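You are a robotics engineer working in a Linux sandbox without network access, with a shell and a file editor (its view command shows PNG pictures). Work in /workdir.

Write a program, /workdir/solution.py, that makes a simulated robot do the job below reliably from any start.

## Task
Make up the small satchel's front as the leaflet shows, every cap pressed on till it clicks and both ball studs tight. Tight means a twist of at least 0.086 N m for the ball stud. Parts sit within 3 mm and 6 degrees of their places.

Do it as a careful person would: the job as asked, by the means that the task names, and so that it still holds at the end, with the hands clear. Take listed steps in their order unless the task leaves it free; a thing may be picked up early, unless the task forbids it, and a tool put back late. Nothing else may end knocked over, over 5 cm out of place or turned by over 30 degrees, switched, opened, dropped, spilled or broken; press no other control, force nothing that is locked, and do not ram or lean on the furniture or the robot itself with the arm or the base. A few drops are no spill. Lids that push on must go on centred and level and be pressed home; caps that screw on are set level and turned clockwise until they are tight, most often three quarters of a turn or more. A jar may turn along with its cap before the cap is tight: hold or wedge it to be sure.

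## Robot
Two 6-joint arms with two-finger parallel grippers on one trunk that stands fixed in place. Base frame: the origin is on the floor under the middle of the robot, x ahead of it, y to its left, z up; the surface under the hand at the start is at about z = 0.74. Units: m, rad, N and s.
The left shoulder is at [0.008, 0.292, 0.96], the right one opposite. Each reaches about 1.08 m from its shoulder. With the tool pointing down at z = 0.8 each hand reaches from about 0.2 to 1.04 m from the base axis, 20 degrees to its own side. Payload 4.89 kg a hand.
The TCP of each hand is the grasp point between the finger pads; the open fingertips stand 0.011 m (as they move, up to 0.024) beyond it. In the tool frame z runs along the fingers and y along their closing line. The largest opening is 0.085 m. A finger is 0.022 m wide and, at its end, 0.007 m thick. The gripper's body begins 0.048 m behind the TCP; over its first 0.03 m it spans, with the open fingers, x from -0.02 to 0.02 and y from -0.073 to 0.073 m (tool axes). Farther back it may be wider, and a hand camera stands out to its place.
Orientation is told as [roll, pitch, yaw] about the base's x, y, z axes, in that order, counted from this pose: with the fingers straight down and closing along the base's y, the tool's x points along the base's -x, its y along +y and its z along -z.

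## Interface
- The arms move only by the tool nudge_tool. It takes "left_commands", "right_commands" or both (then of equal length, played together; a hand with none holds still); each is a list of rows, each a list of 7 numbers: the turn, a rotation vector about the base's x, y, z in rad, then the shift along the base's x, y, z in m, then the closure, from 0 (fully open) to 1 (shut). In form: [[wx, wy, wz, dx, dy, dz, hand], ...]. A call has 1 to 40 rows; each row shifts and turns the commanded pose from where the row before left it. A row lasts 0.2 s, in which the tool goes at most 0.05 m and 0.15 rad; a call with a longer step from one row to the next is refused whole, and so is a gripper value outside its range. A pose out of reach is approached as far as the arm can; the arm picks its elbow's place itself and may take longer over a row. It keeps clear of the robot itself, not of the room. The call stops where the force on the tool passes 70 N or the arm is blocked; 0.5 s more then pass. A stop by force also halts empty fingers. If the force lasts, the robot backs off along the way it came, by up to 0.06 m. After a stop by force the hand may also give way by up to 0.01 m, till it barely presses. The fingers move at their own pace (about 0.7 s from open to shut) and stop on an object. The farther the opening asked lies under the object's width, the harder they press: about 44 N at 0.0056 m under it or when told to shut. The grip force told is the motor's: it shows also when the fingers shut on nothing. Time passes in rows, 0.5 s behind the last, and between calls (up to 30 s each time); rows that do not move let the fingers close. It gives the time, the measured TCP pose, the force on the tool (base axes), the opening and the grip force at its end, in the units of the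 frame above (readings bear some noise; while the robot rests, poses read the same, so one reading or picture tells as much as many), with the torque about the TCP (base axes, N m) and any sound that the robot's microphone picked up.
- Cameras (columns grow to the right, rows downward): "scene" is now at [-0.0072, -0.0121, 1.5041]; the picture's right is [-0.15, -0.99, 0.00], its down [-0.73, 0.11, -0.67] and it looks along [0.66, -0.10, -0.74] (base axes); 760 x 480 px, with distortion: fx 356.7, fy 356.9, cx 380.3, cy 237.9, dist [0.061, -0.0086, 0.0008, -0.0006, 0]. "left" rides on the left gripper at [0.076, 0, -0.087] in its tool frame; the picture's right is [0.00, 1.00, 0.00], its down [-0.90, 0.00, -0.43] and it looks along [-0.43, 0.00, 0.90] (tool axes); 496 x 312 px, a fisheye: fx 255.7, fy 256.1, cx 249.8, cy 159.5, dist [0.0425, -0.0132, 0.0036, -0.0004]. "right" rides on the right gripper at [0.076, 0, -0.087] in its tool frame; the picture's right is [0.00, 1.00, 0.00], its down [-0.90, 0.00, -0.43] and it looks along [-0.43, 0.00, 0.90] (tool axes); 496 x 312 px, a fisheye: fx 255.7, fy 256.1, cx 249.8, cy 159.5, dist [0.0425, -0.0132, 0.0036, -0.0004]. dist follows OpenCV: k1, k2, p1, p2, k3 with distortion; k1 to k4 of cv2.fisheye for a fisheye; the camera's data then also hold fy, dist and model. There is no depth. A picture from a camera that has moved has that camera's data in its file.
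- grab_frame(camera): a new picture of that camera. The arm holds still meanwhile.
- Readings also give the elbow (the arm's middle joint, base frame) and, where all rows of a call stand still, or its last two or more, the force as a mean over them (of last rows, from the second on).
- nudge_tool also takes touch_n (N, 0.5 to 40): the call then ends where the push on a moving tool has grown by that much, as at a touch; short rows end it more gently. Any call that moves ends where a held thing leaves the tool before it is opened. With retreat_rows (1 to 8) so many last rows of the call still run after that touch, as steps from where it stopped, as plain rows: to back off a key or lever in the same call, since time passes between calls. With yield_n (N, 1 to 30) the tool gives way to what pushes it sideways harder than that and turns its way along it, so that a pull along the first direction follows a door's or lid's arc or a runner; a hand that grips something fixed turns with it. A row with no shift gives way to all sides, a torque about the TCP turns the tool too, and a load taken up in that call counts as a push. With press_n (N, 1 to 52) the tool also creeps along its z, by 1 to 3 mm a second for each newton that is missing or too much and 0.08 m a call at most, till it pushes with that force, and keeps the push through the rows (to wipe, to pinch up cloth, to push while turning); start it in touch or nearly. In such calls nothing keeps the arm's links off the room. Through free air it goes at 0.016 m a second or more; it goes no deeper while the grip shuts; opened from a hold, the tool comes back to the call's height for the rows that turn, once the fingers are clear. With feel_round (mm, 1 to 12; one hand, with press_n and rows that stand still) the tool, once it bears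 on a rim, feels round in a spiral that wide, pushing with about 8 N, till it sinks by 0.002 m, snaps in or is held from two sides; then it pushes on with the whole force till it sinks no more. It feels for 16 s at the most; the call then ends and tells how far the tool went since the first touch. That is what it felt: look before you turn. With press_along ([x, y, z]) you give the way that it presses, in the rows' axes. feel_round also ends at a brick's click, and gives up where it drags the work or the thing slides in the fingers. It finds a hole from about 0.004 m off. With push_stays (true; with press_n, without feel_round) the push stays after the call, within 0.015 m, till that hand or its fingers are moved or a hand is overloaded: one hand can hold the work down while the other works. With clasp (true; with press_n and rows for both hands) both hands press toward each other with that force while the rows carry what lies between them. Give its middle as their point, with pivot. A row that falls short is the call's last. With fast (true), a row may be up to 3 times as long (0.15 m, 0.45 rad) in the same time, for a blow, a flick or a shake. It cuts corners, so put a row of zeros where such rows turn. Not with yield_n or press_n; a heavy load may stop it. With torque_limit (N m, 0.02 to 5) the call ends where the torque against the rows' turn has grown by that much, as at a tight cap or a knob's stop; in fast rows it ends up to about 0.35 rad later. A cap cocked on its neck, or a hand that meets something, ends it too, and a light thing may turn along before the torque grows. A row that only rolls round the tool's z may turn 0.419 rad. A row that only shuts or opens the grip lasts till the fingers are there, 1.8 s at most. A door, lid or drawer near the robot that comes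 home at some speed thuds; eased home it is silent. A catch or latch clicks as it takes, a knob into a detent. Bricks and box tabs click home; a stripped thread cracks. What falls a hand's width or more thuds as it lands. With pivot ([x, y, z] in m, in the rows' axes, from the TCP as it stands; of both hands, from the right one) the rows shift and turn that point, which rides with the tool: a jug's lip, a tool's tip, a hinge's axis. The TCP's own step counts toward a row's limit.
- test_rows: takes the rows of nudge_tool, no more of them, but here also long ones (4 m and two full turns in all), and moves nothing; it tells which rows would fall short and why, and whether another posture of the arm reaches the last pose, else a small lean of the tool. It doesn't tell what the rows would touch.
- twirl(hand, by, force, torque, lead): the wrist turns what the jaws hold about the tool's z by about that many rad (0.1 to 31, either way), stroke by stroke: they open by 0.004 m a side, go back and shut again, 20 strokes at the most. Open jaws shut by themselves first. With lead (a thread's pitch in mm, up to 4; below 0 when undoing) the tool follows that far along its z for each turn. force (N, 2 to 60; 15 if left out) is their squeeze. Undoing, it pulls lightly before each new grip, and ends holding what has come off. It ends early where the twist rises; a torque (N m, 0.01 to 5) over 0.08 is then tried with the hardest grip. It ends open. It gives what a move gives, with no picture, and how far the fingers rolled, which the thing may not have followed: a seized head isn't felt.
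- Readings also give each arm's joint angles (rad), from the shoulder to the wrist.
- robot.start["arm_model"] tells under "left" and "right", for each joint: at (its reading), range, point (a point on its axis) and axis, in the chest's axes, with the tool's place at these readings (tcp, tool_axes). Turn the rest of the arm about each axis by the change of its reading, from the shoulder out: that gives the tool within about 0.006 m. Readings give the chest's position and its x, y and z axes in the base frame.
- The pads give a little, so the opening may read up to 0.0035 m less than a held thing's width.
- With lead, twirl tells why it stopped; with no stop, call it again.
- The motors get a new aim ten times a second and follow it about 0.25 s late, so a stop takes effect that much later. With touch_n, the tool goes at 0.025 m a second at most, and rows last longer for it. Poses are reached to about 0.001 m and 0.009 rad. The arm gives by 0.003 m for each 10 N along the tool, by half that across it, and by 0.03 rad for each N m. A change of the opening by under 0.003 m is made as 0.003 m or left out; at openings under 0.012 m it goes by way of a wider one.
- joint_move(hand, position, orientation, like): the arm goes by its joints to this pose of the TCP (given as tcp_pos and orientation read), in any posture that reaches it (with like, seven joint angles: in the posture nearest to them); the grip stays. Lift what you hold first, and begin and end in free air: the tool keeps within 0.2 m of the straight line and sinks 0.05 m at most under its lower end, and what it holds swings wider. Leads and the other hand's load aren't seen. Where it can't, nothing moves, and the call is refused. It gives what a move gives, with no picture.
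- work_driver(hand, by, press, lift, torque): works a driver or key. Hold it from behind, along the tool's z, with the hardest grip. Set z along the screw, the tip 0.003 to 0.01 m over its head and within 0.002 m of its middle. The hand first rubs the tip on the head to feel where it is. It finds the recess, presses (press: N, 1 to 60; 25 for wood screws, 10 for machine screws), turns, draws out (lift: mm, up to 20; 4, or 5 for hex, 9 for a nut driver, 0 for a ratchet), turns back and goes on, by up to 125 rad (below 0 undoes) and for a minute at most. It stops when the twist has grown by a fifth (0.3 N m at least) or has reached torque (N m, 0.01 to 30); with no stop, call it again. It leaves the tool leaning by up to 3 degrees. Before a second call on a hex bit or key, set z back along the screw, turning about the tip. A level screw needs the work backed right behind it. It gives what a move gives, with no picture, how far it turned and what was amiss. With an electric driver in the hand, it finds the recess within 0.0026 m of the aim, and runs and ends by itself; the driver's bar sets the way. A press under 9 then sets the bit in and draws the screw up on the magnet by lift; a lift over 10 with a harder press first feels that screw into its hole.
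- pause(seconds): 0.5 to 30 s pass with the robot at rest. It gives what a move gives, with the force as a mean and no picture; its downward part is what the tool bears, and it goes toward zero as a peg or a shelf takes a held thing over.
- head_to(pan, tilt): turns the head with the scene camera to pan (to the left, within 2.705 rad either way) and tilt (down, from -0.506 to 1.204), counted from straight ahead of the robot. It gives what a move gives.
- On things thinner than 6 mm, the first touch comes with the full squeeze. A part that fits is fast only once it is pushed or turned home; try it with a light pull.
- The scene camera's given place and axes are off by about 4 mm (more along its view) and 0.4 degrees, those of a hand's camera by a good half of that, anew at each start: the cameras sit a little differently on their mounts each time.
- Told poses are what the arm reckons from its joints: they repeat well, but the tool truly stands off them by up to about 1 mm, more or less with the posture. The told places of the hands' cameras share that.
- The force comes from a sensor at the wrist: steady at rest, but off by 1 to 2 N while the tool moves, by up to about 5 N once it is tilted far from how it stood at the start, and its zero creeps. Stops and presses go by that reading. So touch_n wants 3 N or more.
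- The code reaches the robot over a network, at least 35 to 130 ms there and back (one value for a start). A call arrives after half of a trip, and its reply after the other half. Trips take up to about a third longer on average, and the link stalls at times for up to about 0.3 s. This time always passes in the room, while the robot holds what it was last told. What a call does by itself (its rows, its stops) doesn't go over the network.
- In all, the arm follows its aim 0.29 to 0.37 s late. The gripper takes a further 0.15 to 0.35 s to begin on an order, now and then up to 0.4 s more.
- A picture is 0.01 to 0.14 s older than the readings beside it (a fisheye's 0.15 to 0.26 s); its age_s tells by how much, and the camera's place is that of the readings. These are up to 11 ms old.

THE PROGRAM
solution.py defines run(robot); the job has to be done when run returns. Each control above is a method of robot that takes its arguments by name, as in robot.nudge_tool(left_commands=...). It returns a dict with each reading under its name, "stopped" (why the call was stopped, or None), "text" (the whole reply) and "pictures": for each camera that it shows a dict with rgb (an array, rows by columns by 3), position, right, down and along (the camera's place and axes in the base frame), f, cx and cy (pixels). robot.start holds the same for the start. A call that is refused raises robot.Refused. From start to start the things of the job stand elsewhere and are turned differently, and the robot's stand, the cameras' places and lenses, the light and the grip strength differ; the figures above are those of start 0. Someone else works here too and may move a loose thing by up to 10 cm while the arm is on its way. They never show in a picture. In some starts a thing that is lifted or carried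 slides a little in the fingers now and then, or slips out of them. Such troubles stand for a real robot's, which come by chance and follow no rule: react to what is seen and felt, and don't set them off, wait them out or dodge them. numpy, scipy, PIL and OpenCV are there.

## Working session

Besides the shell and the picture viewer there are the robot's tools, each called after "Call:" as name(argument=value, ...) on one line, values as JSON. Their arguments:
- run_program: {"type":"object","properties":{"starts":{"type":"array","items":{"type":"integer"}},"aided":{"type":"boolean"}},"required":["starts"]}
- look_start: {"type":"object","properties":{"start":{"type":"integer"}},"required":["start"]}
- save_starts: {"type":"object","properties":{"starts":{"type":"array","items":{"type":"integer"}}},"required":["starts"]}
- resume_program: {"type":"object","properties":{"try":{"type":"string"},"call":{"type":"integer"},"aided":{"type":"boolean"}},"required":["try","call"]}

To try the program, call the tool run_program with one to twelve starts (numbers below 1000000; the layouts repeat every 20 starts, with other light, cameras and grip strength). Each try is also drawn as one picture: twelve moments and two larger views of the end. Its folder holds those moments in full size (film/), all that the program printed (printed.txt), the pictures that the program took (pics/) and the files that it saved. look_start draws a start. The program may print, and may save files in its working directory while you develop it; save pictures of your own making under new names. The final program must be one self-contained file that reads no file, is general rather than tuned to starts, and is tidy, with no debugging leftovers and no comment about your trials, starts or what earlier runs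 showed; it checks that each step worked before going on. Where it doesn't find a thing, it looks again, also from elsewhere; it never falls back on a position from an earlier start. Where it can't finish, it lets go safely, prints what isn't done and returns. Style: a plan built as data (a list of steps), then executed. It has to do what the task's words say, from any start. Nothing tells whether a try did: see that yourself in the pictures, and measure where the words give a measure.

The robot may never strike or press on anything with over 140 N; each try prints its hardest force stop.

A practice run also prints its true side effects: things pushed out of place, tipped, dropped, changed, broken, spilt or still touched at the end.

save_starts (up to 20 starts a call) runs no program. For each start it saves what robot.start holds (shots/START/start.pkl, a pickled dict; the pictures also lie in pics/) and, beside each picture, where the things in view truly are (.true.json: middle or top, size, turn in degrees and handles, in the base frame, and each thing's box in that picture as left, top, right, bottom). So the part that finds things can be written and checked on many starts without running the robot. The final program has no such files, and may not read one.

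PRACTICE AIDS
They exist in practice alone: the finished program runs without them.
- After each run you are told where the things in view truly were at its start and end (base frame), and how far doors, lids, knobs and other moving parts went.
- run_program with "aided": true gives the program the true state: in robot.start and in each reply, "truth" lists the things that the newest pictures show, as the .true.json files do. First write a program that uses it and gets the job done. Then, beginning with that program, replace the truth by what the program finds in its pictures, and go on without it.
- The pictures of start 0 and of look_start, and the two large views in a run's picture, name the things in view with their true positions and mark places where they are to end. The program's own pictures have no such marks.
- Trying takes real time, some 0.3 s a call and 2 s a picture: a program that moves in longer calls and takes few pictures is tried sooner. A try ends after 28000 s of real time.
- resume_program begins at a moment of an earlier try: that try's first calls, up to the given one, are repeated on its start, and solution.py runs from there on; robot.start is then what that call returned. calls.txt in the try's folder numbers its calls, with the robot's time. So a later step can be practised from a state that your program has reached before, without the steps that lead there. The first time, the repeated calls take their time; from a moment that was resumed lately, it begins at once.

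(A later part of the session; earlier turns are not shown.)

```bash
cd /workdir; head -1 runs/021_start100/log.txt; grep -v -E "judged in|=check_|^ +true|^$" runs/021_start103/log.txt | sed -n '30,110p' | cut -c1-230
```

```text
[   0    0.0 p0]  /workdir/runs/021_start100 100 (0, 1, 2, 3) {0, 1, 2, 3}
[  32   86.8 p14]   =feel 0.0 xy [0.27 0.43] F[-0.4  0.5  0.3] ()
[  33   88.4 p14]   =set_gap asked 51.7 gap 55.9 grip 19 F[-0.4  0.9  0.4]
[  34   89.9 p14]  put_on lay the flap panel at (0, 42.1) mm (0.0 42.1 4.0 y-0.0 t0.0)
[  43  105.5 p15]   =feel 1.6 xy [ 0.08 -0.23] F[0.1 0.3 1. ] (4,)
[  44  106.7 p15]  =set_gap asked 61.9 gap 61.6 grip 0 F[0.2 0.1 0.4]
[  45  108.2 p15]  confirm lay the flap panel at (0, 42.1) mm
[  46  108.2 p16]  ====== 10 lay the ring tab at (-89.2, 48.1) mm cpu 43 real 294
[  46  108.2 p16]  =choose Move right ring tab(691.4 145.1 761.0 y-102.1 t0.0) s0.74 c2.7 hand(696.8 144.0 781.6 y-12.1 t0.0) -> (715.4 52.4 810.6 y2.2 t0.0) final cpu 43
[  46  108.2 p16]  pick Move right ring tab(691.4 145.1 761.0 y-102.1 t0.0) s0.74 c2.7 hand(696.8 144.0 781.6 y-12.1 t0.0) -> (715.4 52.4 810.6 y2.2 t0.0) final
[  51  117.5 p17]   =feel -0.3 xy [ 0.29 -0.13] F[0.3 0.9 0.6] ()
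[  52  119.2 p17]   =set_gap asked 15.5 gap 20.1 grip 18 F[0.7 1.  0.6]
[  53  120.6 p17]  put_on lay the ring tab at (-89.2, 48.1) mm (-89.2 48.1 8.0 y0.0 t0.0)
[  54  122.2 p17]   @@@@ DROPPED ring tab 1 (697.2 143.9 840.2 y-12.1 t0.3)
[  54  122.2 p17]  !! put_on Slip injected
[  55  123.5 p17]  =set_gap asked 34.1 gap 33.8 grip 0 F[0.  0.4 0. ]
[  56  124.6 p17]  search ring tab [697.19 143.88 840.25]
[  62  131.6 p20]   =strays cpu 49
          ring tab(692.4 181.8 748.0 y-133.6 t180.0) s0.69
          ring tab(528.9 176.3 757.5 y168.3 t180.0) s0.25
          ring tab(577.0 339.1 744.1 y-13.7 t180.0) s0.23
[  62  131.6 p20]   inspect ring tab(692.4 181.8 748.0 y-133.6 t180.0) s0.69
[  69  149.2 p23]    =strays cpu 52
          ring tab(692.0 182.3 748.0 y-133.0 t180.0) s0.75
[  69  149.2 p23]  =choose Drag left ring tab(692.0 182.3 748.0 y-133.0 t180.0) s0.75 c1.7 hand(694.5 179.9 776.0 y47.2 t0.0) way [-38.21 -11.82   0.  ] cpu 52
[  69  149.2 p23]  drag Drag left ring tab(692.0 182.3 748.0 y-133.0 t180.0) s0.75 c1.7 hand(694.5 179.9 776.0 y47.2 t0.0) way [-38.21 -11.82   0.  ]
[  72  158.3 p23]   =feel 7.6 xy [ 0.41 -0.52] F[-0.3  0.1  1.1] ()
[  74  163.5 p23]  !! drag Trouble the left arm fell short of its goal
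[  75  165.0 p23]  =set_gap asked 6.0 gap 6.1 grip 0 F[-0.6  0.6 -0.4]
[  76  166.5 p23]  =choose Drag left ring tab(692.0 182.3 748.0 y-133.0 t180.0) s0.75 c1.8 hand(694.5 179.9 776.0 y-87.8 t0.0) way [-38.21 -11.82   0.  ] cpu 53
[  76  166.5 p23]  drag Drag left ring tab(692.0 182.3 748.0 y-133.0 t180.0) s0.75 c1.8 hand(694.5 179.9 776.0 y-87.8 t0.0) way [-38.21 -11.82   0.  ]
[  79  175.8 p23]   =feel 7.0 xy [-0.49 -0.02] F[0.2 0.  1.1] ()
[  81  180.9 p23]  !! drag Trouble the left arm fell short of its goal
[  82  182.2 p23]  =set_gap asked 6.0 gap 6.1 grip 0 F[-0.4 -0.1 -0.8]
[  83  183.7 p23]  =choose Drag left ring tab(692.0 182.3 748.0 y-133.0 t180.0) s0.75 c1.8 hand(694.5 179.9 776.0 y92.2 t0.0) way [-38.21 -11.82   0.  ] cpu 54
[  83  183.7 p23]  drag Drag left ring tab(692.0 182.3 748.0 y-133.0 t180.0) s0.75 c1.8 hand(694.5 179.9 776.0 y92.2 t0.0) way [-38.21 -11.82   0.  ]
[  86  193.9 p23]   =feel 10.1 xy [ 0.51 -0.62] F[0.  0.4 0.1] ()
[  88  199.1 p23]  !! drag Trouble the left arm fell short of its goal
[  89  200.4 p23]  =set_gap asked 6.0 gap 6.1 grip 0 F[ 0.1 -0.1 -0.3]
[  90  202.1 p23]  =choose Drag left ring tab(692.0 182.3 748.0 y-133.0 t180.0) s0.75 c2.0 hand(694.5 179.9 776.0 y-132.8 t0.0) way [-38.21 -11.82   0.  ] cpu 55
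[  90  202.1 p23]  drag Drag left ring tab(692.0 182.3 748.0 y-133.0 t180.0) s0.75 c2.0 hand(694.5 179.9 776.0 y-132.8 t0.0) way [-38.21 -11.82   0.  ]
[  93  213.9 p23]   =feel 9.6 xy [ 0.91 -0.92] F[-0.5  0.1  0.3] ()
[  95  219.1 p23]  !! drag Trouble the left arm fell short of its goal
[  96  220.6 p23]  =set_gap asked 6.0 gap 6.1 grip 0 F[-0.3  0.  -0.4]
[  97  222.1 p23]  =choose Drag right ring tab(692.0 182.3 748.0 y-133.0 t180.0) s0.75 c2.2 hand(694.5 179.9 776.0 y47.2 t0.0) way [-38.21 -11.82   0.  ] cpu 55
[  97  222.1 p23]  drag Drag right ring tab(692.0 182.3 748.0 y-133.0 t180.0) s0.75 c2.2 hand(694.5 179.9 776.0 y47.2 t0.0) way [-38.21 -11.82   0.  ]
[ 101  235.9 p23]   =feel 3.5 xy [0.21 0.35] F[0.4 0.3 1.2] ()
[ 103  241.1 p23]  !! drag Trouble the right arm fell short of its goal
[ 104  242.6 p23]  =set_gap asked 6.0 gap 6.1 grip 0 F[0.2 0.5 0.1]
[ 105  244.3 p23]  =choose Drag right ring tab(692.0 182.3 748.0 y-133.0 t180.0) s0.75 c1.8 hand(694.5 179.9 776.0 y-87.8 t0.0) way [-38.21 -11.82   0.  ] cpu 56
[ 105  244.3 p23]  drag Drag right ring tab(692.0 182.3 748.0 y-133.0 t180.0) s0.75 c1.8 hand(694.5 179.9 776.0 y-87.8 t0.0) way [-38.21 -11.82   0.  ]
[ 108  253.5 p23]   =feel 3.5 xy [-0.19 -0.05] F[0.6 1.  0.9] ()
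[ 110  258.7 p23]  !! drag Trouble the right arm fell short of its goal
[ 111  259.9 p23]  =set_gap asked 6.0 gap 6.1 grip 0 F[0.5 0.7 0.1]
[ 112  261.6 p23]  =choose Drag right ring tab(692.0 182.3 748.0 y-133.0 t180.0) s0.75 c1.8 hand(694.5 179.9 776.0 y92.2 t0.0) way [-38.21 -11.82   0.  ] cpu 56
[ 112  261.6 p23]  drag Drag right ring tab(692.0 182.3 748.0 y-133.0 t180.0) s0.75 c1.8 hand(694.5 179.9 776.0 y92.2 t0.0) way [-38.21 -11.82   0.  ]
[ 115  272.4 p23]   =feel 3.5 xy [-0.29 -0.15] F[ 0.  -0.1  1.5] ()
[ 117  277.5 p23]  !! drag Trouble the right arm fell short of its goal
[ 118  279.0 p23]  =set_gap asked 6.0 gap 6.1 grip 0 F[0.2 0.6 0.1]
[ 119  280.7 p23]  =choose Drag right ring tab(692.0 182.3 748.0 y-133.0 t180.0) s0.75 c4.2 hand(683.3 179.5 774.7 y2.2 t8.0) way [-38.21 -11.82   0.  ] cpu 57
[ 119  280.7 p23]  drag Drag right ring tab(692.0 182.3 748.0 y-133.0 t180.0) s0.75 c4.2 hand(683.3 179.5 774.7 y2.2 t8.0) way [-38.21 -11.82   0.  ]
[ 122  289.0 p23]   =feel 6.2 xy [0.37 0.18] F[0.  0.3 1.8] ()
[ 124  294.3 p23]  !! drag Trouble the right arm fell short of its goal
[ 125  295.8 p23]  =set_gap asked 6.0 gap 6.1 grip 0 F[-0.1  0.7  0.5]
[ 126  297.4 p23]  =choose Drag left ring tab(692.0 182.3 748.0 y-133.0 t180.0) s0.75 c4.7 hand(683.3 179.5 774.7 y2.2 t8.0) way [-38.21 -11.82   0.  ] cpu 58
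[ 126  297.4 p23]  drag Drag left ring tab(692.0 182.3 748.0 y-133.0 t180.0) s0.75 c4.7 hand(683.3 179.5 774.7 y2.2 t8.0) way [-38.21 -11.82   0.  ]
[ 130  309.6 p23]   =feel 6.2 xy [0.06 0.12] F[-0.1  0.2  0.2] ()
[ 132  314.8 p23]  !! drag Trouble the left arm fell short of its goal
[ 133  316.2 p23]  =set_gap asked 6.0 gap 6.1 grip 0 F[ 0.1  0.9 -1. ]
[ 134  317.9 p23]  =choose Drag left ring tab(692.0 182.3 748.0 y-133.0 t180.0) s0.75 c5.0 hand(687.7 172.6 776.0 y47.2 t0.0) way [-38.21 -11.82   0.  ] cpu 59
[ 134  317.9 p23]  drag Drag left ring tab(692.0 182.3 748.0 y-133.0 t180.0) s0.75 c5.0 hand(687.7 172.6 776.0 y47.2 t0.0) way [-38.21 -11.82   0.  ]
[ 137  325.8 p23]   =feel 0.1 xy [-0.6   0.22] F[-0.1  0.2 -0.3] ()
[ 139  331.0 p23]  !! drag Trouble the left arm fell short of its goal
[ 140  332.3 p23]  =set_gap asked 6.0 gap 6.1 grip 0 F[-0.6  0.6 -0.2]
[ 141  334.0 p23]  =choose Drag left ring tab(692.0 182.3 748.0 y-133.0 t180.0) s0.75 c5.3 hand(687.7 172.6 776.0 y-132.8 t0.0) way [-38.21 -11.82   0.  ] cpu 59
[ 141  334.0 p23]  drag Drag left ring tab(692.0 182.3 748.0 y-133.0 t180.0) s0.75 c5.3 hand(687.7 172.6 776.0 y-132.8 t0.0) way [-38.21 -11.82   0.  ]
[ 144  345.1 p23]   =feel 0.2 xy [-1.1   0.22] F[-0.3  0.3 -0.3] ()
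[ 146  350.2 p23]  !! drag Trouble the left arm fell short of its goal
[ 147  351.7 p23]  =set_gap asked 6.0 gap 6.1 grip 0 F[-0.1  0.5 -0.7]
[ 148  353.4 p23]  =choose Drag right ring tab(692.0 182.3 748.0 y-133.0 t180.0) s0.75 c5.5 hand(687.7 172.6 776.0 y47.2 t0.0) way [-38.21 -11.82   0.  ] cpu 60
[ 148  353.4 p23]  drag Drag right ring tab(692.0 182.3 748.0 y-133.0 t180.0) s0.75 c5.5 hand(687.7 172.6 776.0 y47.2 t0.0) way [-38.21 -11.82   0.  ]
[ 152  367.6 p23]   =feel -0.3 xy [ 0.61 -0.02] F[-0.1  0.4  0.2] ()
```

```bash
cd /workdir; grep -v -E "judged in|=check_|^$" runs/021_start107/log.txt | sed -n '34,95p' | cut -c1-230; sed -n 1,5p runs/021_start107/calls.txt | cut -c1-200
```

```text
[  44  105.9 p15]  =set_gap asked 62.0 gap 62.8 grip 0 F[ 0.  -0.1  0.7]
[  45  107.4 p15]  confirm lay the flap panel at (0, 42.1) mm
[  46  107.4 p16]  ====== 10 lay the ring tab at (-89.2, 48.1) mm cpu 41 real 260
[  46  107.4 p16]  =choose Move right ring tab(717.9 140.3 761.0 y-99.7 t0.0) s0.74 c2.7 hand(723.3 139.3 781.6 y-9.7 t0.0) -> (758.7 55.1 810.6 y-0.2 t0.0) final cpu 42
[  46  107.4 p16]  pick Move right ring tab(717.9 140.3 761.0 y-99.7 t0.0) s0.74 c2.7 hand(723.3 139.3 781.6 y-9.7 t0.0) -> (758.7 55.1 810.6 y-0.2 t0.0) final
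[  51  116.9 p17]   =feel -0.6 xy [0.29 0.14] F[ 0.  -0.3 -0.1] ()
[  52  118.6 p17]   =set_gap asked 15.5 gap 20.0 grip 17 F[ 0.3 -0.6  0.3]
[  53  120.1 p17]  put_on lay the ring tab at (-89.2, 48.1) mm (-89.2 48.1 8.0 y0.0 t0.0)
[  54  123.1 p17]   @@@@ DROPPED ring tab 6 (758.8 55.7 840.7 y0.0 t0.2)
[  54  123.1 p17]  !! put_on Slip injected
[  55  124.6 p17]  =set_gap asked 33.9 gap 34.1 grip 0 F[-0.5 -0.2 -0.1]
[  56  125.7 p17]  search ring tab [758.76  55.69 840.69]
[  62  133.3 p20]   =strays cpu 47
          ring tab(746.7 67.7 790.0 y-91.7 t0.0) s0.74
          ring tab(768.8 121.7 742.9 y170.2 t180.0) s0.26
          ring tab(557.2 162.3 760.7 y171.0 t180.0) s0.25
          ring tab(574.1 154.1 748.0 y170.9 t180.0) s0.23
            true ring tab [754. 292. 759.]
            true ring tab [757.  68. 788.]
[  62  133.3 p20]   inspect ring tab(746.7 67.7 790.0 y-91.7 t0.0) s0.74
[  68  145.1 p23]    =strays cpu 50
          ring tab(746.9 67.9 790.0 y-91.7 t0.0) s0.66
            true ring tab [754. 292. 759.]
            true ring tab [757.  68. 788.]
[  68  145.1 p23]  =choose Drag right ring tab(746.9 67.9 790.0 y-91.7 t0.0) s0.66 c1.5 hand(750.4 67.8 814.0 y-0.2 t0.0) way [20.   -0.07  0.  ] cpu 50
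[  68  145.1 p23]  drag Drag right ring tab(746.9 67.9 790.0 y-91.7 t0.0) s0.66 c1.5 hand(750.4 67.8 814.0 y-0.2 t0.0) way [20.   -0.07  0.  ]
[  70  153.2 p23]   =feel 7.8 xy [0.1  0.52] F[-0.2 -0.2  0.6] ()
[  72  157.7 p23]  !! drag Trouble the right arm fell short of its goal
[  73  159.2 p23]  =set_gap asked 6.0 gap 6.0 grip 0 F[ 0.2  0.  -0.7]
[  74  160.3 p23]  =choose Drag left ring tab(746.9 67.9 790.0 y-91.7 t0.0) s0.66 c2.0 hand(750.4 67.8 814.0 y-0.2 t0.0) way [20.   -0.07  0.  ] cpu 51
[  74  160.3 p23]  drag Drag left ring tab(746.9 67.9 790.0 y-91.7 t0.0) s0.66 c2.0 hand(750.4 67.8 814.0 y-0.2 t0.0) way [20.   -0.07  0.  ]
[  77  171.6 p23]   =feel 7.9 xy [-0.42 -0.41] F[-1.2  0.4  1.8] ()
[  79  176.1 p23]   inspect ring tab(766.9 67.8 790.0 y-91.7 t0.0) s0.66
[  85  183.9 p26]    =strays cpu 56
          ring tab(779.4 107.3 746.1 y-128.9 t168.9) s0.71
            true ring tab [754. 292. 759.]
            true ring tab [788. 100. 747.]
[  85  183.9 p26]  =choose Drag left ring tab(779.4 107.3 746.1 y-128.9 t168.9) s0.71 c0.2 hand(782.4 105.0 773.4 y44.8 t0.0) way [28.39 28.18  0.  ] cpu 56
[  85  183.9 p26]  drag Drag left ring tab(779.4 107.3 746.1 y-128.9 t168.9) s0.71 c0.2 hand(782.4 105.0 773.4 y44.8 t0.0) way [28.39 28.18  0.  ]
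[  88  195.2 p26]   =feel 10.9 xy [ 0.2  -0.09] F[-0.8 -0.2  1.6] ()
[  89  198.6 p26]      > nudge_tool [] stopped in row 14 (left hand): the force on the tool passed its limit at 70 N (the readings are from after the stop); the commanded pose is now the me {}
[  90  199.9 p26]   inspect ring tab(807.8 135.4 746.1 y-128.9 t168.9) s0.71
[  96  206.8 p29]    =strays cpu 59
          ring tab(790.8 115.8 740.0 y-130.5 t180.0) s0.74
            true ring tab [754. 292. 759.]
            true ring tab [800. 108. 742.]
[  96  206.8 p29]  =choose Drag left ring tab(790.8 115.8 740.0 y-130.5 t180.0) s0.74 c0.3 hand(793.5 113.5 768.0 y89.8 t0.0) way [40.   -0.15  0.  ] cpu 59
[  96  206.8 p29]  drag Drag left ring tab(790.8 115.8 740.0 y-130.5 t180.0) s0.74 c0.3 hand(793.5 113.5 768.0 y89.8 t0.0) way [40.   -0.15  0.  ]
[  99  218.5 p29]   =feel 7.7 xy [-0.09  0.04] F[-0.8  0.   0.9] ()
[ 101  223.7 p29]  !! drag Trouble the left arm fell short of its goal
[ 102  225.0 p29]  =set_gap asked 6.0 gap 6.0 grip 0 F[-0.5  0.7 -0.9]
[ 103  226.7 p29]  =choose Drag left ring tab(790.8 115.8 740.0 y-130.5 t180.0) s0.74 c0.3 hand(793.5 113.5 768.0 y-90.2 t0.0) way [40.   -0.15  0.  ] cpu 60
[ 103  226.7 p29]  drag Drag left ring tab(790.8 115.8 740.0 y-130.5 t180.0) s0.74 c0.3 hand(793.5 113.5 768.0 y-90.2 t0.0) way [40.   -0.15  0.  ]
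[ 106  237.5 p29]   =feel 4.0 xy [-0.39 -0.16] F[-0.7  0.3  2.1] ()
[ 108  242.7 p29]   inspect ring tab(830.8 115.6 740.0 y-130.5 t180.0) s0.74
[ 114  250.3 p32]    =strays cpu 62
          ring tab(851.0 114.3 740.0 y-161.9 t180.0) s0.75
            true ring tab [754. 292. 759.]
            true ring tab [855. 103. 742.]
[ 114  250.3 p32]  =choose Drag left ring tab(851.0 114.3 740.0 y-161.9 t180.0) s0.75 c0.0 hand(852.1 111.0 768.0 y-0.2 t0.0) way [-19.87  34.71   0.  ] cpu 63
[ 114  250.3 p32]  drag Drag left ring tab(851.0 114.3 740.0 y-161.9 t180.0) s0.75 c0.0 hand(852.1 111.0 768.0 y-0.2 t0.0) way [-19.87  34.71   0.  ]
[ 117  258.9 p32]   =feel 7.8 xy [ 0.14 -0.04] F[-0.1  0.3  1.1] ()
1 3.2 s nudge_tool
2 4.8 s nudge_tool
3 4.8 s grab_frame
4 11.1 s nudge_tool
5 11.2 s grab_frame
```

```bash
cd /workdir; cat > dev/lg.sh <<'E'
#!/bin/bash
# compact log: lg.sh RUN START [from to]
grep -v -E "judged in|=check_|^$|=set_gap|  +true|^          [a-z]+ [a-z]+\(.* s0\.[0-2]|^\[[^]]*\] +(pick|drag|put_on|confirm) |=strays" /workdir/runs/$1_start$2/log.txt | awk 'f||/======/{f=1;print}' | sed -e 's/\.[0-9] / /g; s/\.[0-9])/)/g; s/  */ /g; s/ cpu.*//' | cut -c1-190 | sed -n "${3:-1},${4:-200}p"
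E
chmod +x dev/lg.sh; dev/lg.sh 021 105; echo; dev/lg.sh 021 109 1 60
```

```text
[ 28 73 p13] ====== 0 lay the flap panel at (0, 42) mm
[ 28 73 p13] =choose Move left flap panel(681 246 761 y-83 t0) s0.70 c1 hand(681 246 776 y-83 t0) -> (663 -38 801 y-92 t0) final
[ 33 98 p14] =feel -0 xy [-0.31 0.08] F[ 0 -0 0. ] ()
[ 42 114 p15] =feel 2 xy [ 0.28 -0.11] F[ 0 -0 0.4] (4,)
[ 45 117 p16] ====== 4 lay the cat badge at (0, 44) mm
[ 45 117 p16] =choose Move left cat badge(784 257 761 y-83 t0) s0.68 c1 hand(785 257 776 y6 t0) -> (665 -37 805 y-2 t0) final
[ 51 127 p17] =feel -0 xy [-0.43 0.33] F[ 0 0. -0.1] ()
[ 54 134 p17] @@@@ DROPPED cat badge 8 (680 -0 839 y-1 t0)
[ 54 134 p17] !! put_on Slip injected
[ 56 137 p17] search cat badge [680.43 -0 839.81]
 cat badge(722 86 744 y-69 t0) s0.66
 cat badge(722 86 740 y-69 t180) s0.60
 cat badge(600 159 757 y7 t180) s0.35
 cat badge(600 159 761 y7 t0) s0.31
[ 62 144 p20] inspect cat badge(722 86 744 y-69 t0) s0.66
 cat badge(722 86 744 y-69 t0) s0.80
 cat badge(722 86 740 y-69 t180) s0.72
[ 68 159 p23] =choose Move left cat badge(722 86 744 y-69 t0) s0.80 c3 hand(723 86 759 y20 t0) -> (665 -37 805 y-2 t0) final
[ 73 170 p24] =feel -0 xy [-0.18 -0.58] F[-0 0. 0.1] ()
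[ 84 188 p25] =feel 3 xy [-0.11 -0.17] F[ 0 0 -0.7] (4,)
[ 87 191 p26] ====== 5 press the nose cap at (0, 27) mm
[ 87 191 p26] =choose Move right nose cap(726 -446 755 y0 t0) s0.66 c4 hand(725 -444 780 y-60 t20) -> (644 -36 815 y-2 t20) final
[ 92 203 p27] =feel -0 xy [0.08 0.77] F[0. 0 1.1] ()
[ 95 210 p27] @@@@ DROPPED nose cap 13 (643 -36 840 y-2 t19)
[ 95 210 p27] !! put_on Slip injected
[ 97 213 p27] search nose cap [643.25 -36.14 840 ]
 nose cap(658 -84 786 y0 t0) s0.88
[ 103 221 p30] inspect nose cap(658 -84 786 y0 t0) s0.88
 nose cap(658 -84 786 y-0 t0) s0.79
[ 109 232 p33] =choose Move right nose cap(658 -84 786 y-0 t0) s0.79 c1 hand(658 -84 811 y-75 t0) -> (646 -36 815 y-2 t0) final
[ 113 239 p34] =feel 0 xy [-0 -0.05] F[-0 1. 0.3] ()
[ 124 257 p35] =feel 3 xy [-0.19 -0.33] F[0 0 1.8] (4,)
[ 125 260 p35] > nudge_tool ['heard: snap'] stopped in row 8 (right hand): the force on the tool changed by as much as was asked; the commanded pose now lies on the row's line, as far along 
[ 125 260 p35] =feel 12 xy [0. 0.2] F[-0 0 1.3] (15, 0.0012)
[ 127 263 p35] press_home nose cap(646 -38 790 y-92 t0) s1.00
[ 128 263 p36] ====== 6 press the eye cap at (-15, 50) mm
[ 128 263 p36] =choose Move right eye cap(708 -357 755 y0 t0) s0.90 c0 hand(708 -357 780 y0 t0) -> (669 -24 815 y-2 t0) final
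[ 133 271 p37] =feel 0 xy [ 0.53 -0.42] F[-0 0 0.2] ()
[ 136 277 p37] @@@@ DROPPED eye cap 5 (691 -209 840 y-1 t0)
[ 136 277 p37] !! put_on Slip injected
[ 138 280 p37] search eye cap [ 691.16 -209.92 840.62]
 eye cap(713 -267 753 y-10 t55) s0.40
[ 144 287 p40] inspect eye cap(713 -267 753 y-10 t55) s0.40
 eye cap(713 -267 753 y98 t70) s0.51
[ 150 304 p43] =choose Drag right eye cap(713 -267 753 y98 t70) s0.51 c0 hand(714 -270 784 y-2 t0) way [ 57.19 -18.13 0. ]
[ 152 317 p43] =feel 7 xy [ 0.39 -0.05] F[-0 0 1.3] ()
[ 154 323 p43] inspect eye cap(771 -285 753 y98 t70) s0.51
[ 160 331 p46] search eye cap [ 714.57 -270.67 754.89]
 eye cap(734 -407 755 y-0 t0) s0.94
[ 166 339 p49] inspect eye cap(734 -407 755 y-0 t0) s0.94
 eye cap(734 -406 755 y0 t0) s0.86
[ 172 352 p52] =choose Move right eye cap(734 -406 755 y0 t0) s0.86 c3 hand(731 -405 780 y-30 t20) -> (667 -24 815 y-2 t20) final
[ 176 360 p53] =feel -0 xy [-0.05 0.08] F[0 0 0.6] ()
[ 187 379 p54] =feel 2 xy [ 0.89 -0.19] F[0 0 0.9] (4,)
[ 189 382 p54] press_home eye cap(667 -24 790 y-92 t0) s1.00
[ 191 386 p54] =feel 1 xy [ 0.17 -0.19] F[-1 0 3.6] ()
[ 192 389 p54] > nudge_tool ['heard: snap'] stopped in row 12 (right hand): the force on the tool changed by as much as was asked; the commanded pose now lies on the row's line, as far along
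[ 192 389 p54] =feel 12 xy [0 0.2] F[-0 0 1.7] (22, 0.0012)
[ 195 394 p55] END

[ 28 64 p13] ====== 0 lay the flap panel at (0, 42) mm
[ 28 64 p13] =choose Move right flap panel(645 249 761 y-97 t0) s0.72 c1 hand(645 249 776 y82 t0) -> (698 -39 801 y86 t0) final
[ 32 84 p14] =feel 0 xy [ 0.44 -0.31] F[0. 0 0.3] ()
[ 43 102 p15] =feel 2 xy [-0.04 0.29] F[ 0 -0 0.8] (4,)
[ 46 105 p16] ====== 4 lay the cat badge at (0, 44) mm
[ 46 105 p16] =choose Move left cat badge(747 236 761 y-97 t0) s0.69 c2 hand(748 235 776 y-7 t0) -> (701 -39 805 y-3 t0) final
[ 51 115 p17] =feel 0 xy [0.12 0.11] F[0. 0 0. ] ()
[ 54 121 p17] @@@@ DROPPED cat badge 4 (728 118 839 y-5 t0)
[ 54 121 p17] !! put_on Slip injected
[ 56 123 p17] search cat badge [728.35 118.47 839.07]
 cat badge(736 181 759 y-95 t16) s0.72
 cat badge(547 183 760 y-7 t180) s0.32
[ 62 131 p20] inspect cat badge(736 181 759 y-95 t16) s0.72
 cat badge(736 181 760 y-95 t17) s0.80
[ 68 151 p23] =choose Drag left cat badge(736 181 760 y-95 t17) s0.80 c0 hand(736 180 784 y-3 t0) way [-38.02 12.44 0. ]
[ 70 167 p23] =feel 9 xy [-0.43 0.26] F[-0 0 1.8] ()
[ 72 172 p23] !! drag Trouble the left arm fell short of its goal
[ 74 175 p23] =choose Drag left cat badge(736 181 760 y-95 t17) s0.80 c0 hand(736 180 784 y41 t0) way [-38.02 12.44 0. ]
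[ 77 182 p23] =feel 5 xy [-0.03 0.06] F[-0 1 0.3] ()
[ 79 188 p23] inspect cat badge(698 193 760 y-95 t17) s0.80
 cat badge(678 209 752 y-110 t0) s0.74
 cat badge(678 209 748 y-110 t180) s0.47
[ 85 195 p26] =choose Drag left cat badge(678 209 752 y-110 t0) s0.74 c1 hand(678 209 776 y-3 t0) way [ 13.35 -14.89 0. ]
[ 88 206 p26] =feel 8 xy [0.12 0.61] F[0 0 0.7] ()
[ 90 211 p26] inspect cat badge(691 194 752 y-110 t0) s0.74
 cat badge(690 204 752 y-106 t0) s0.75
 cat badge(690 204 748 y-106 t180) s0.52
[ 96 220 p29] =choose Move left cat badge(690 204 752 y-106 t0) s0.75 c1 hand(690 204 767 y-16 t0) -> (701 -39 805 y-3 t0) final
[ 101 232 p30] =feel 7 xy [0.79 0.15] F[-0 0 1.6] ()
[ 102 233 p30] =feel 7 xy [0.79 0.35] F[-0 0 1. ] (6,)
[ 102 233 p30] !! pick Trouble the fingers did not get round the cat badge
[ 104 237 p30] search cat badge [691.74 204 775.51]
 cat badge(689 205 752 y-105 t0) s0.64
[ 110 243 p33] inspect cat badge(689 205 752 y-105 t0) s0.64
 cat badge(690 205 752 y-105 t0) s0.65
[ 116 261 p36] =choose Move right cat badge(690 205 752 y-105 t0) s0.65 c2 hand(691 205 767 y-15 t0) -> (701 -39 805 y-3 t0) final
[ 123 278 p37] =feel 5 xy [-0.24 0.58] F[0. 0 0.4] ()
[ 124 280 p37] =feel 4 xy [0.06 1.28] F[0 0 1. ] (6,)
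[ 124 280 p37] !! pick Trouble the fingers did not get round the cat badge
[ 126 283 p37] search cat badge [692.05 206.12 772 ]
 cat badge(690 205 752 y-105 t0) s0.63
 cat badge(524 190 757 y-8 t180) s0.30
[ 133 296 p40] inspect cat badge(690 205 752 y-105 t0) s0.63
 cat badge(689 204 752 y-105 t0) s0.66
[ 139 315 p43] =choose Move left cat badge(689 204 752 y-105 t0) s0.66 c6 hand(690 204 767 y-15 t0) -> (701 -39 805 y-3 t0) final
[ 144 325 p44] =feel 7 xy [0.62 0.01] F[-0 0 1.7] ()
[ 145 327 p44] =feel 6 xy [0.12 0.31] F[-0 0 0. ] (6,)
[ 145 327 p44] !! pick Trouble the fingers did not get round the cat badge
[ 147 330 p44] search cat badge [690.68 204.79 774.55]
 cat badge(689 204 752 y-105 t0) s0.61
[ 153 337 p47] inspect cat badge(689 204 752 y-105 t0) s0.61
 cat badge(689 204 752 y-105 t0) s0.62
[ 159 355 p50] =choose Move right cat badge(689 204 752 y-105 t0) s0.62 c7 hand(690 204 767 y-15 t0) -> (701 -39 805 y-3 t0) final
[ 165 372 p51] =feel 6 xy [0.45 0.69] F[ 0 -0 1.3] ()
[ 166 373 p51] =feel 5 xy [-0.35 0.29] F[-0 0. 0.8] (6,)
[ 166 373 p51] !! pick Trouble the fingers did not get round the cat badge
[ 168 376 p51] search cat badge [691.44 204.12 773.44]
 cat badge(689 203 752 y-105 t0) s0.55
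[ 175 389 p54] inspect cat badge(689 203 752 y-105 t0) s0.55
 cat badge(689 203 752 y-106 t0) s0.65
```

```bash
cd /workdir; cat dev/x6.py | head -80; cat runs/020_start5/printed.txt | head -40 | cut -c1-250
```

```text
def _exp(robot):
    job = Job(robot); job.get_ready(); room = job.room
    spot = room.free_spot(None); LOG('spot', spot)
    def tr(name):
        job.hand.look()
        T = _S['truth']; T = T['things'] if isinstance(T, dict) else T
        return [np.array(t['centre']) * 1e3 for t in T if t['name'] == name and norm(np.array(t['centre']) - spot) < 0.15]
    # reach of leaned poses
    hand = job.hand
    for hand in job.hands:
        for lean in (-45, 45, 70, 90):
            line = []
            for yaw in range(-150, 151, 30):
                goal = level(spot + (0, 0, 0.05 if lean < 80 else 0.1), np.radians(yaw)) @ frame(turn=(0, np.radians(lean), 0))
                rows = hand.rows([lifted(goal, 0.06), goal], 0.05, 0.15)
                r = robot.test_rows(**{hand.side + '_commands': rows[:40]})
                hs, st, roll = hand.posture(goal)
                LOG(hand.side, lean, yaw, len(rows), 'stretch %.2f roll %.2f low %.0f' % (st, roll, (hs[:, 2].min() - TABLE) * 1e3), r['text'][:260].replace('\n', ' | '), [k for k in r if k != 'text'] if yaw == 0 and lean == 45 else '')
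    for k, shape in enumerate((STRAP, RIVET_CAP, CONCHO)):
        thing = job.loose(shape)[0]
        here = spot + (0, 0.04 * (k - 1), 0)
        goals = [(0, level(here, -np.pi / 2 + y) @ shape.rests[0]) for y in (0, np.pi)]
        move = best_move(Space(room, thing), job.hands, thing, goals)
        job.pick(move); job.set_down(move.goal, move.grasp.width); hand = job.hand
        LOG('before', tr(shape.name))
        for force, way in ((4, (0.04, 0, 0)), (8, (0, 0.03, 0))):
            at = np.array(min(tr(shape.name), key=lambda c: norm(c - here * 1e3))) / 1e3
            pose = level((at[0], at[1], TABLE + shape.height + finger_reach(0)), 0)
            hand.ask_gap(0); hand.move(lifted(pose, 0.01)); hand.move(lifted(pose, 0.008)); hand.feel(lifted(pose, -0.003))
            st = hand.play(hand.still(3) + hand.rows([shifted(hand.pose, way)], 0.005), press_n=force)
            LOG('dragged', st, _force(hand), P6(hand.pose), _S['last']['text'][:300].replace('\n', ' | '))
            hand.move(lifted(hand.pose, 0.03), step=0.01)
            LOG('after', force, way, at * 1e3, tr(shape.name))
        room.loose[-1].pose[:2, 3] = hand.pose[:2, 3]
        if shape is STRAP:
            spot = spot + (-0.05, 0, 0)
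_run = _exp
```

```bash
cd /workdir; sed -i 's/grep -v -E "judged in|/grep -v -E "=feel -?[0-3]\\.|judged in|> nudge_tool \\[.heard: snap|put_on Slip inj|press_home [a-z]|/' dev/lg.sh; dev/lg.sh 021 100; echo; dev/lg.sh 021 108 20 100
```

```text
[ 28 67 p13] ====== 0 lay the flap panel at (0, 42) mm
[ 28 67 p13] =choose Move right flap panel(656 159 761 y-104 t0) s0.44 c0 hand(656 159 776 y75 t0) -> (740 -136 801 y92 t0) final
[ 35 93 p14] @@@@ DROPPED flap panel 3 (678 84 840 y79 t0)
[ 37 96 p14] search flap panel [678.04 84.68 840.27]
 flap panel(656 158 761 y-104 t0) s0.59
 flap panel(567 181 755 y75 t180) s0.42
[ 43 103 p17] inspect flap panel(656 158 761 y-104 t0) s0.59
 flap panel(657 158 761 y-104 t0) s0.57
[ 49 122 p20] =choose Move right flap panel(657 158 761 y-104 t0) s0.57 c0 hand(657 158 776 y75 t0) -> (740 -136 801 y92 t0) final
[ 63 153 p23] ====== 1 lay the pocket panel at (0, -40) mm
[ 63 153 p23] =choose Move right pocket panel(569 182 761 y-104 t0) s0.51 c0 hand(569 182 776 y75 t0) -> (657 -140 801 y92 t0) final
[ 71 169 p24] @@@@ DROPPED pocket panel 7 (637 -68 820 y89 t0)
[ 73 171 p24] search pocket panel [637.05 -68.89 820.54]
 pocket panel(597 20 749 y-105 t0) s0.61
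 pocket panel(597 20 745 y-105 t180) s0.52
[ 79 179 p27] inspect pocket panel(597 20 749 y-105 t0) s0.61
 pocket panel(599 22 748 y-106 t0) s0.52
[ 85 200 p30] =choose Move right pocket panel(599 22 748 y-106 t0) s0.52 c0 hand(599 22 764 y73 t0) -> (657 -140 801 y92 t0) final
[ 100 236 p33] =feel 5 xy [ 0 -0.33] F[-0 0 1. ] (4,)
[ 101 238 p33] =feel 4 xy [ 0 -0.13] F[0 0 1.5] (7,)
[ 104 242 p34] =feel 4 xy [ 0.43 -0.13] F[0 0 0.8] (4,)
[ 105 244 p34] =feel 4 xy [ 0.43 -0.03] F[0 0. 1. ] (7,)
[ 108 248 p35] =feel 4 xy [0.42 0.33] F[ 0 -0 1.2] (4,)
[ 109 249 p35] =feel 4 xy [0.22 0.23] F[-0 -0 1.3] (7,)
[ 109 249 p35] !! put_on Trouble the pocket panel does not go over its posts
[ 109 249 p35] set_down (497 -49 744 y-90 t0)
[ 112 255 p35] =feel 7 xy [ 0.58 -0.02] F[0 0 0.4] ()
[ 114 259 p35] inspect pocket panel(497 -49 744 y-90 t0) s1.00
 pocket panel(497 -49 744 y-89 t0) s0.83
 pocket panel(497 -49 740 y-89 t180) s0.59
[ 120 266 p38] =choose Move right pocket panel(497 -49 744 y-89 t0) s0.83 c0 hand(497 -49 759 y-89 t0) -> (657 -140 801 y-87 t0) final
[ 139 301 p41] ====== 2 press the rivet cap at (-89.2, -44) mm
[ 139 301 p41] =choose Move right rivet cap(574 -484 755 y-0 t0) s0.45 c0 hand(574 -484 780 y-0 t0) -> (649 -52 811 y2 t0) final
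[ 147 316 p42] @@@@ DROPPED rivet cap 3 (580 -445 859 y0 t0)
[ 149 319 p42] search rivet cap [ 580.73 -445.16 859.83]
 rivet cap(573 -482 757 y177 t37) s0.48
[ 155 327 p45] inspect rivet cap(573 -482 757 y177 t37) s0.48
 rivet cap(574 -483 755 y-0 t0) s0.54
[ 161 347 p48] =choose Move right rivet cap(574 -483 755 y-0 t0) s0.54 c0 hand(574 -483 780 y-0 t0) -> (649 -52 811 y2 t0) final
[ 173 371 p50] =feel 11 xy [0 0.3] F[0 0 0.9] (15, 0.0012)
[ 176 375 p51] ====== 3 press the rivet cap at (89.2, -44) mm
[ 176 375 p51] =choose Move right rivet cap(617 -470 755 y0 t0) s0.44 c0 hand(617 -470 780 y0 t0) -> (658 -230 811 y2 t0) final
[ 184 392 p52] @@@@ DROPPED rivet cap 9 (658 -230 839 y2 t0)
[ 186 395 p52] search rivet cap [ 658.71 -230.14 839.59]
 rivet cap(653 -274 746 y0 t180) s0.65
[ 192 403 p55] inspect rivet cap(653 -274 746 y0 t180) s0.65
 rivet cap(652 -274 746 y-0 t180) s0.59
[ 198 415 p58] =choose Move right rivet cap(652 -274 746 y-0 t180) s0.59 c30 hand(652 -275 766 y90 t15) -> (497 -26 760 y90 t75) STAGE lean -15 part(497 -46 758 y123 t90)
[ 201 420 p59] !! pick Trouble the rivet cap is not where it was
[ 203 424 p59] search rivet cap [ 652.63 -275.34 791.22]
 rivet cap(593 -294 744 y-0 t0) s0.71
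[ 209 431 p62] inspect rivet cap(593 -294 744 y-0 t0) s0.71
 rivet cap(593 -295 746 y0 t180) s0.59
[ 215 443 p65] =choose Move right rivet cap(593 -295 746 y0 t180) s0.59 c29 hand(583 -295 765 y0 t45) -> (497 -25 760 y90 t75) STAGE lean -45 part(497 -46 760 y90 t60)
[ 222 459 p66] set_down (497 -46 760 y90 t60)
[ 225 467 p66] =feel 18 xy [0.45 0. ] F[ 1 0 -2.1] ()
[ 227 470 p66] inspect rivet cap(497 -46 760 y90 t60) s1.00
 rivet cap(513 -86 746 y-0 t180) s0.60
[ 233 480 p69] =choose Move right rivet cap(513 -86 746 y-0 t180) s0.60 c29 hand(503 -86 765 y-0 t45) -> (497 -25 760 y90 t75) STAGE lean -45 part(497 -46 760 y90 t60)
[ 240 495 p70] set_down (497 -46 760 y90 t60)
[ 243 503 p70] =feel 18 xy [ 0.11 -0.43] F[ 1 0 -2. ] ()
[ 245 507 p70] inspect rivet cap(497 -46 760 y90 t60) s1.00
 rivet cap(480 -30 746 y0 t180) s0.54
[ 251 516 p73] =choose Move right rivet cap(480 -30 746 y0 t180) s0.54 c29 hand(470 -30 765 y0 t45) -> (497 -25 760 y90 t75) STAGE lean -45 part(497 -46 760 y90 t60)
[ 258 534 p74] set_down (497 -46 760 y90 t60)
[ 261 542 p74] =feel 17 xy [0.65 0.23] F[ 0 0 -1.6] ()
[ 263 545 p74] inspect rivet cap(497 -46 760 y90 t60) s1.00
 rivet cap(497 -62 746 y0 t180) s0.66
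[ 269 554 p77] =choose Move right rivet cap(497 -62 746 y0 t180) s0.66 c29 hand(487 -62 765 y0 t45) -> (497 -25 760 y90 t75) STAGE lean -45 part(497 -46 760 y90 t60)
[ 276 572 p78] set_down (497 -46 760 y90 t60)
[ 279 580 p78] =feel 18 xy [ 0.41 -0.28] F[ 1 0. -2.1] ()
[ 281 583 p78] inspect rivet cap(497 -46 760 y90 t60) s1.00
 rivet cap(505 -80 740 y-4 t63) s0.59
[ 287 592 p81] =choose Move right rivet cap(630 -513 755 y0 t0) s0.45 c1 hand(631 -513 780 y0 t12) -> (659 -230 811 y2 t12) final
[ 300 619 p83] =feel 12 xy [0 0.5] F[0 0 2.1] (15, 0.0012)
[ 304 625 p84] END

[ 98 227 p31] search rivet cap [534.44 27.17 840.57]
 rivet cap(536 -77 786 y-0 t0) s0.67
[ 104 235 p34] inspect rivet cap(536 -77 786 y-0 t0) s0.67
 rivet cap(535 -77 786 y0 t0) s0.58
[ 110 247 p37] =choose Move right rivet cap(535 -77 786 y0 t0) s0.58 c0 hand(535 -77 811 y0 t0) -> (533 28 811 y0 t0) final
[ 125 272 p39] =feel 11 xy [-0 -0.1] F[-0 0 1.5] (15, 0.0012)
[ 128 276 p40] ====== 3 press the rivet cap at (89.2, -44) mm
[ 128 276 p40] =choose Move right rivet cap(538 -373 755 y0 t0) s0.61 c0 hand(538 -373 780 y0 t0) -> (534 -150 811 y0 t0) final
[ 136 292 p41] @@@@ DROPPED rivet cap 8 (533 -150 840 y0 t0)
[ 138 295 p41] search rivet cap [ 533.59 -150.23 840.06]
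 rivet cap(534 -190 740 y179 t38) s0.56
 rivet cap(529 -5 792 y-25 t90) s0.31
[ 144 303 p44] inspect rivet cap(534 -190 740 y179 t38) s0.56
 rivet cap(534 -190 743 y179 t27) s0.54
[ 150 317 p47] =choose Drag right rivet cap(534 -190 743 y179 t27) s0.54 c0 hand(535 -190 773 y-89 t0) way [-60. -0.08 0. ]
[ 153 332 p47] =feel 5 xy [0.18 0.15] F[-0 -1. 1.2] ()
[ 155 338 p47] inspect rivet cap(474 -190 743 y179 t27) s0.54
 rivet cap(521 -191 740 y0 t0) s0.54
[ 161 346 p50] =choose Move right rivet cap(521 -191 740 y0 t0) s0.54 c5 hand(521 -190 766 y-90 t12) -> (534 -150 812 y0 t12) final
[ 167 359 p51] !! pick Trouble the fingers did not get round the rivet cap
[ 169 363 p51] search rivet cap [ 520 -191.72 770.88]
 rivet cap(519 -190 741 y178 t40) s0.54
 rivet cap(527 -8 795 y-14 t90) s0.35
[ 175 371 p54] inspect rivet cap(519 -190 741 y178 t40) s0.54
 rivet cap(521 -191 740 y0 t0) s0.42
[ 181 385 p57] =choose Move right rivet cap(521 -191 740 y0 t0) s0.42 c5 hand(521 -190 766 y90 t12) -> (534 -150 812 y0 t12) final
[ 188 406 p58] > nudge_tool [] stopped in row 4 (right hand): the held thing left the tool; the commanded pose is now the measured one {}
[ 188 406 p58] !! pick Slip a part slipped from the right hand
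[ 190 410 p58] search rivet cap [ 521.14 -191.14 780 ]
 rivet cap(522 -191 736 y5 t44) s0.55
 rivet cap(529 -5 792 y-13 t90) s0.38
[ 196 418 p61] inspect rivet cap(522 -191 736 y5 t44) s0.55
 rivet cap(522 -191 740 y2 t33) s0.60
[ 202 432 p64] =choose Drag right satchel(578 -61 782 y-89 t0) s1.00 c1 hand(578 -61 806 y-89 t0) way [-0.31 38.46 0. ]
[ 205 446 p64] =feel 7 xy [-0.21 -0 ] F[-0 0 1.7] ()
[ 207 452 p64] refind_satchel
[ 215 460 p68] !! refind_satchel GiveUp the satchel is not to be seen
[ 215 460 p68] !! drag GiveUp the satchel is not to be seen
[ 215 460 p68] @@@@ GAVE UP 3 the satchel is not to be seen
[ 218 465 p68] END
```

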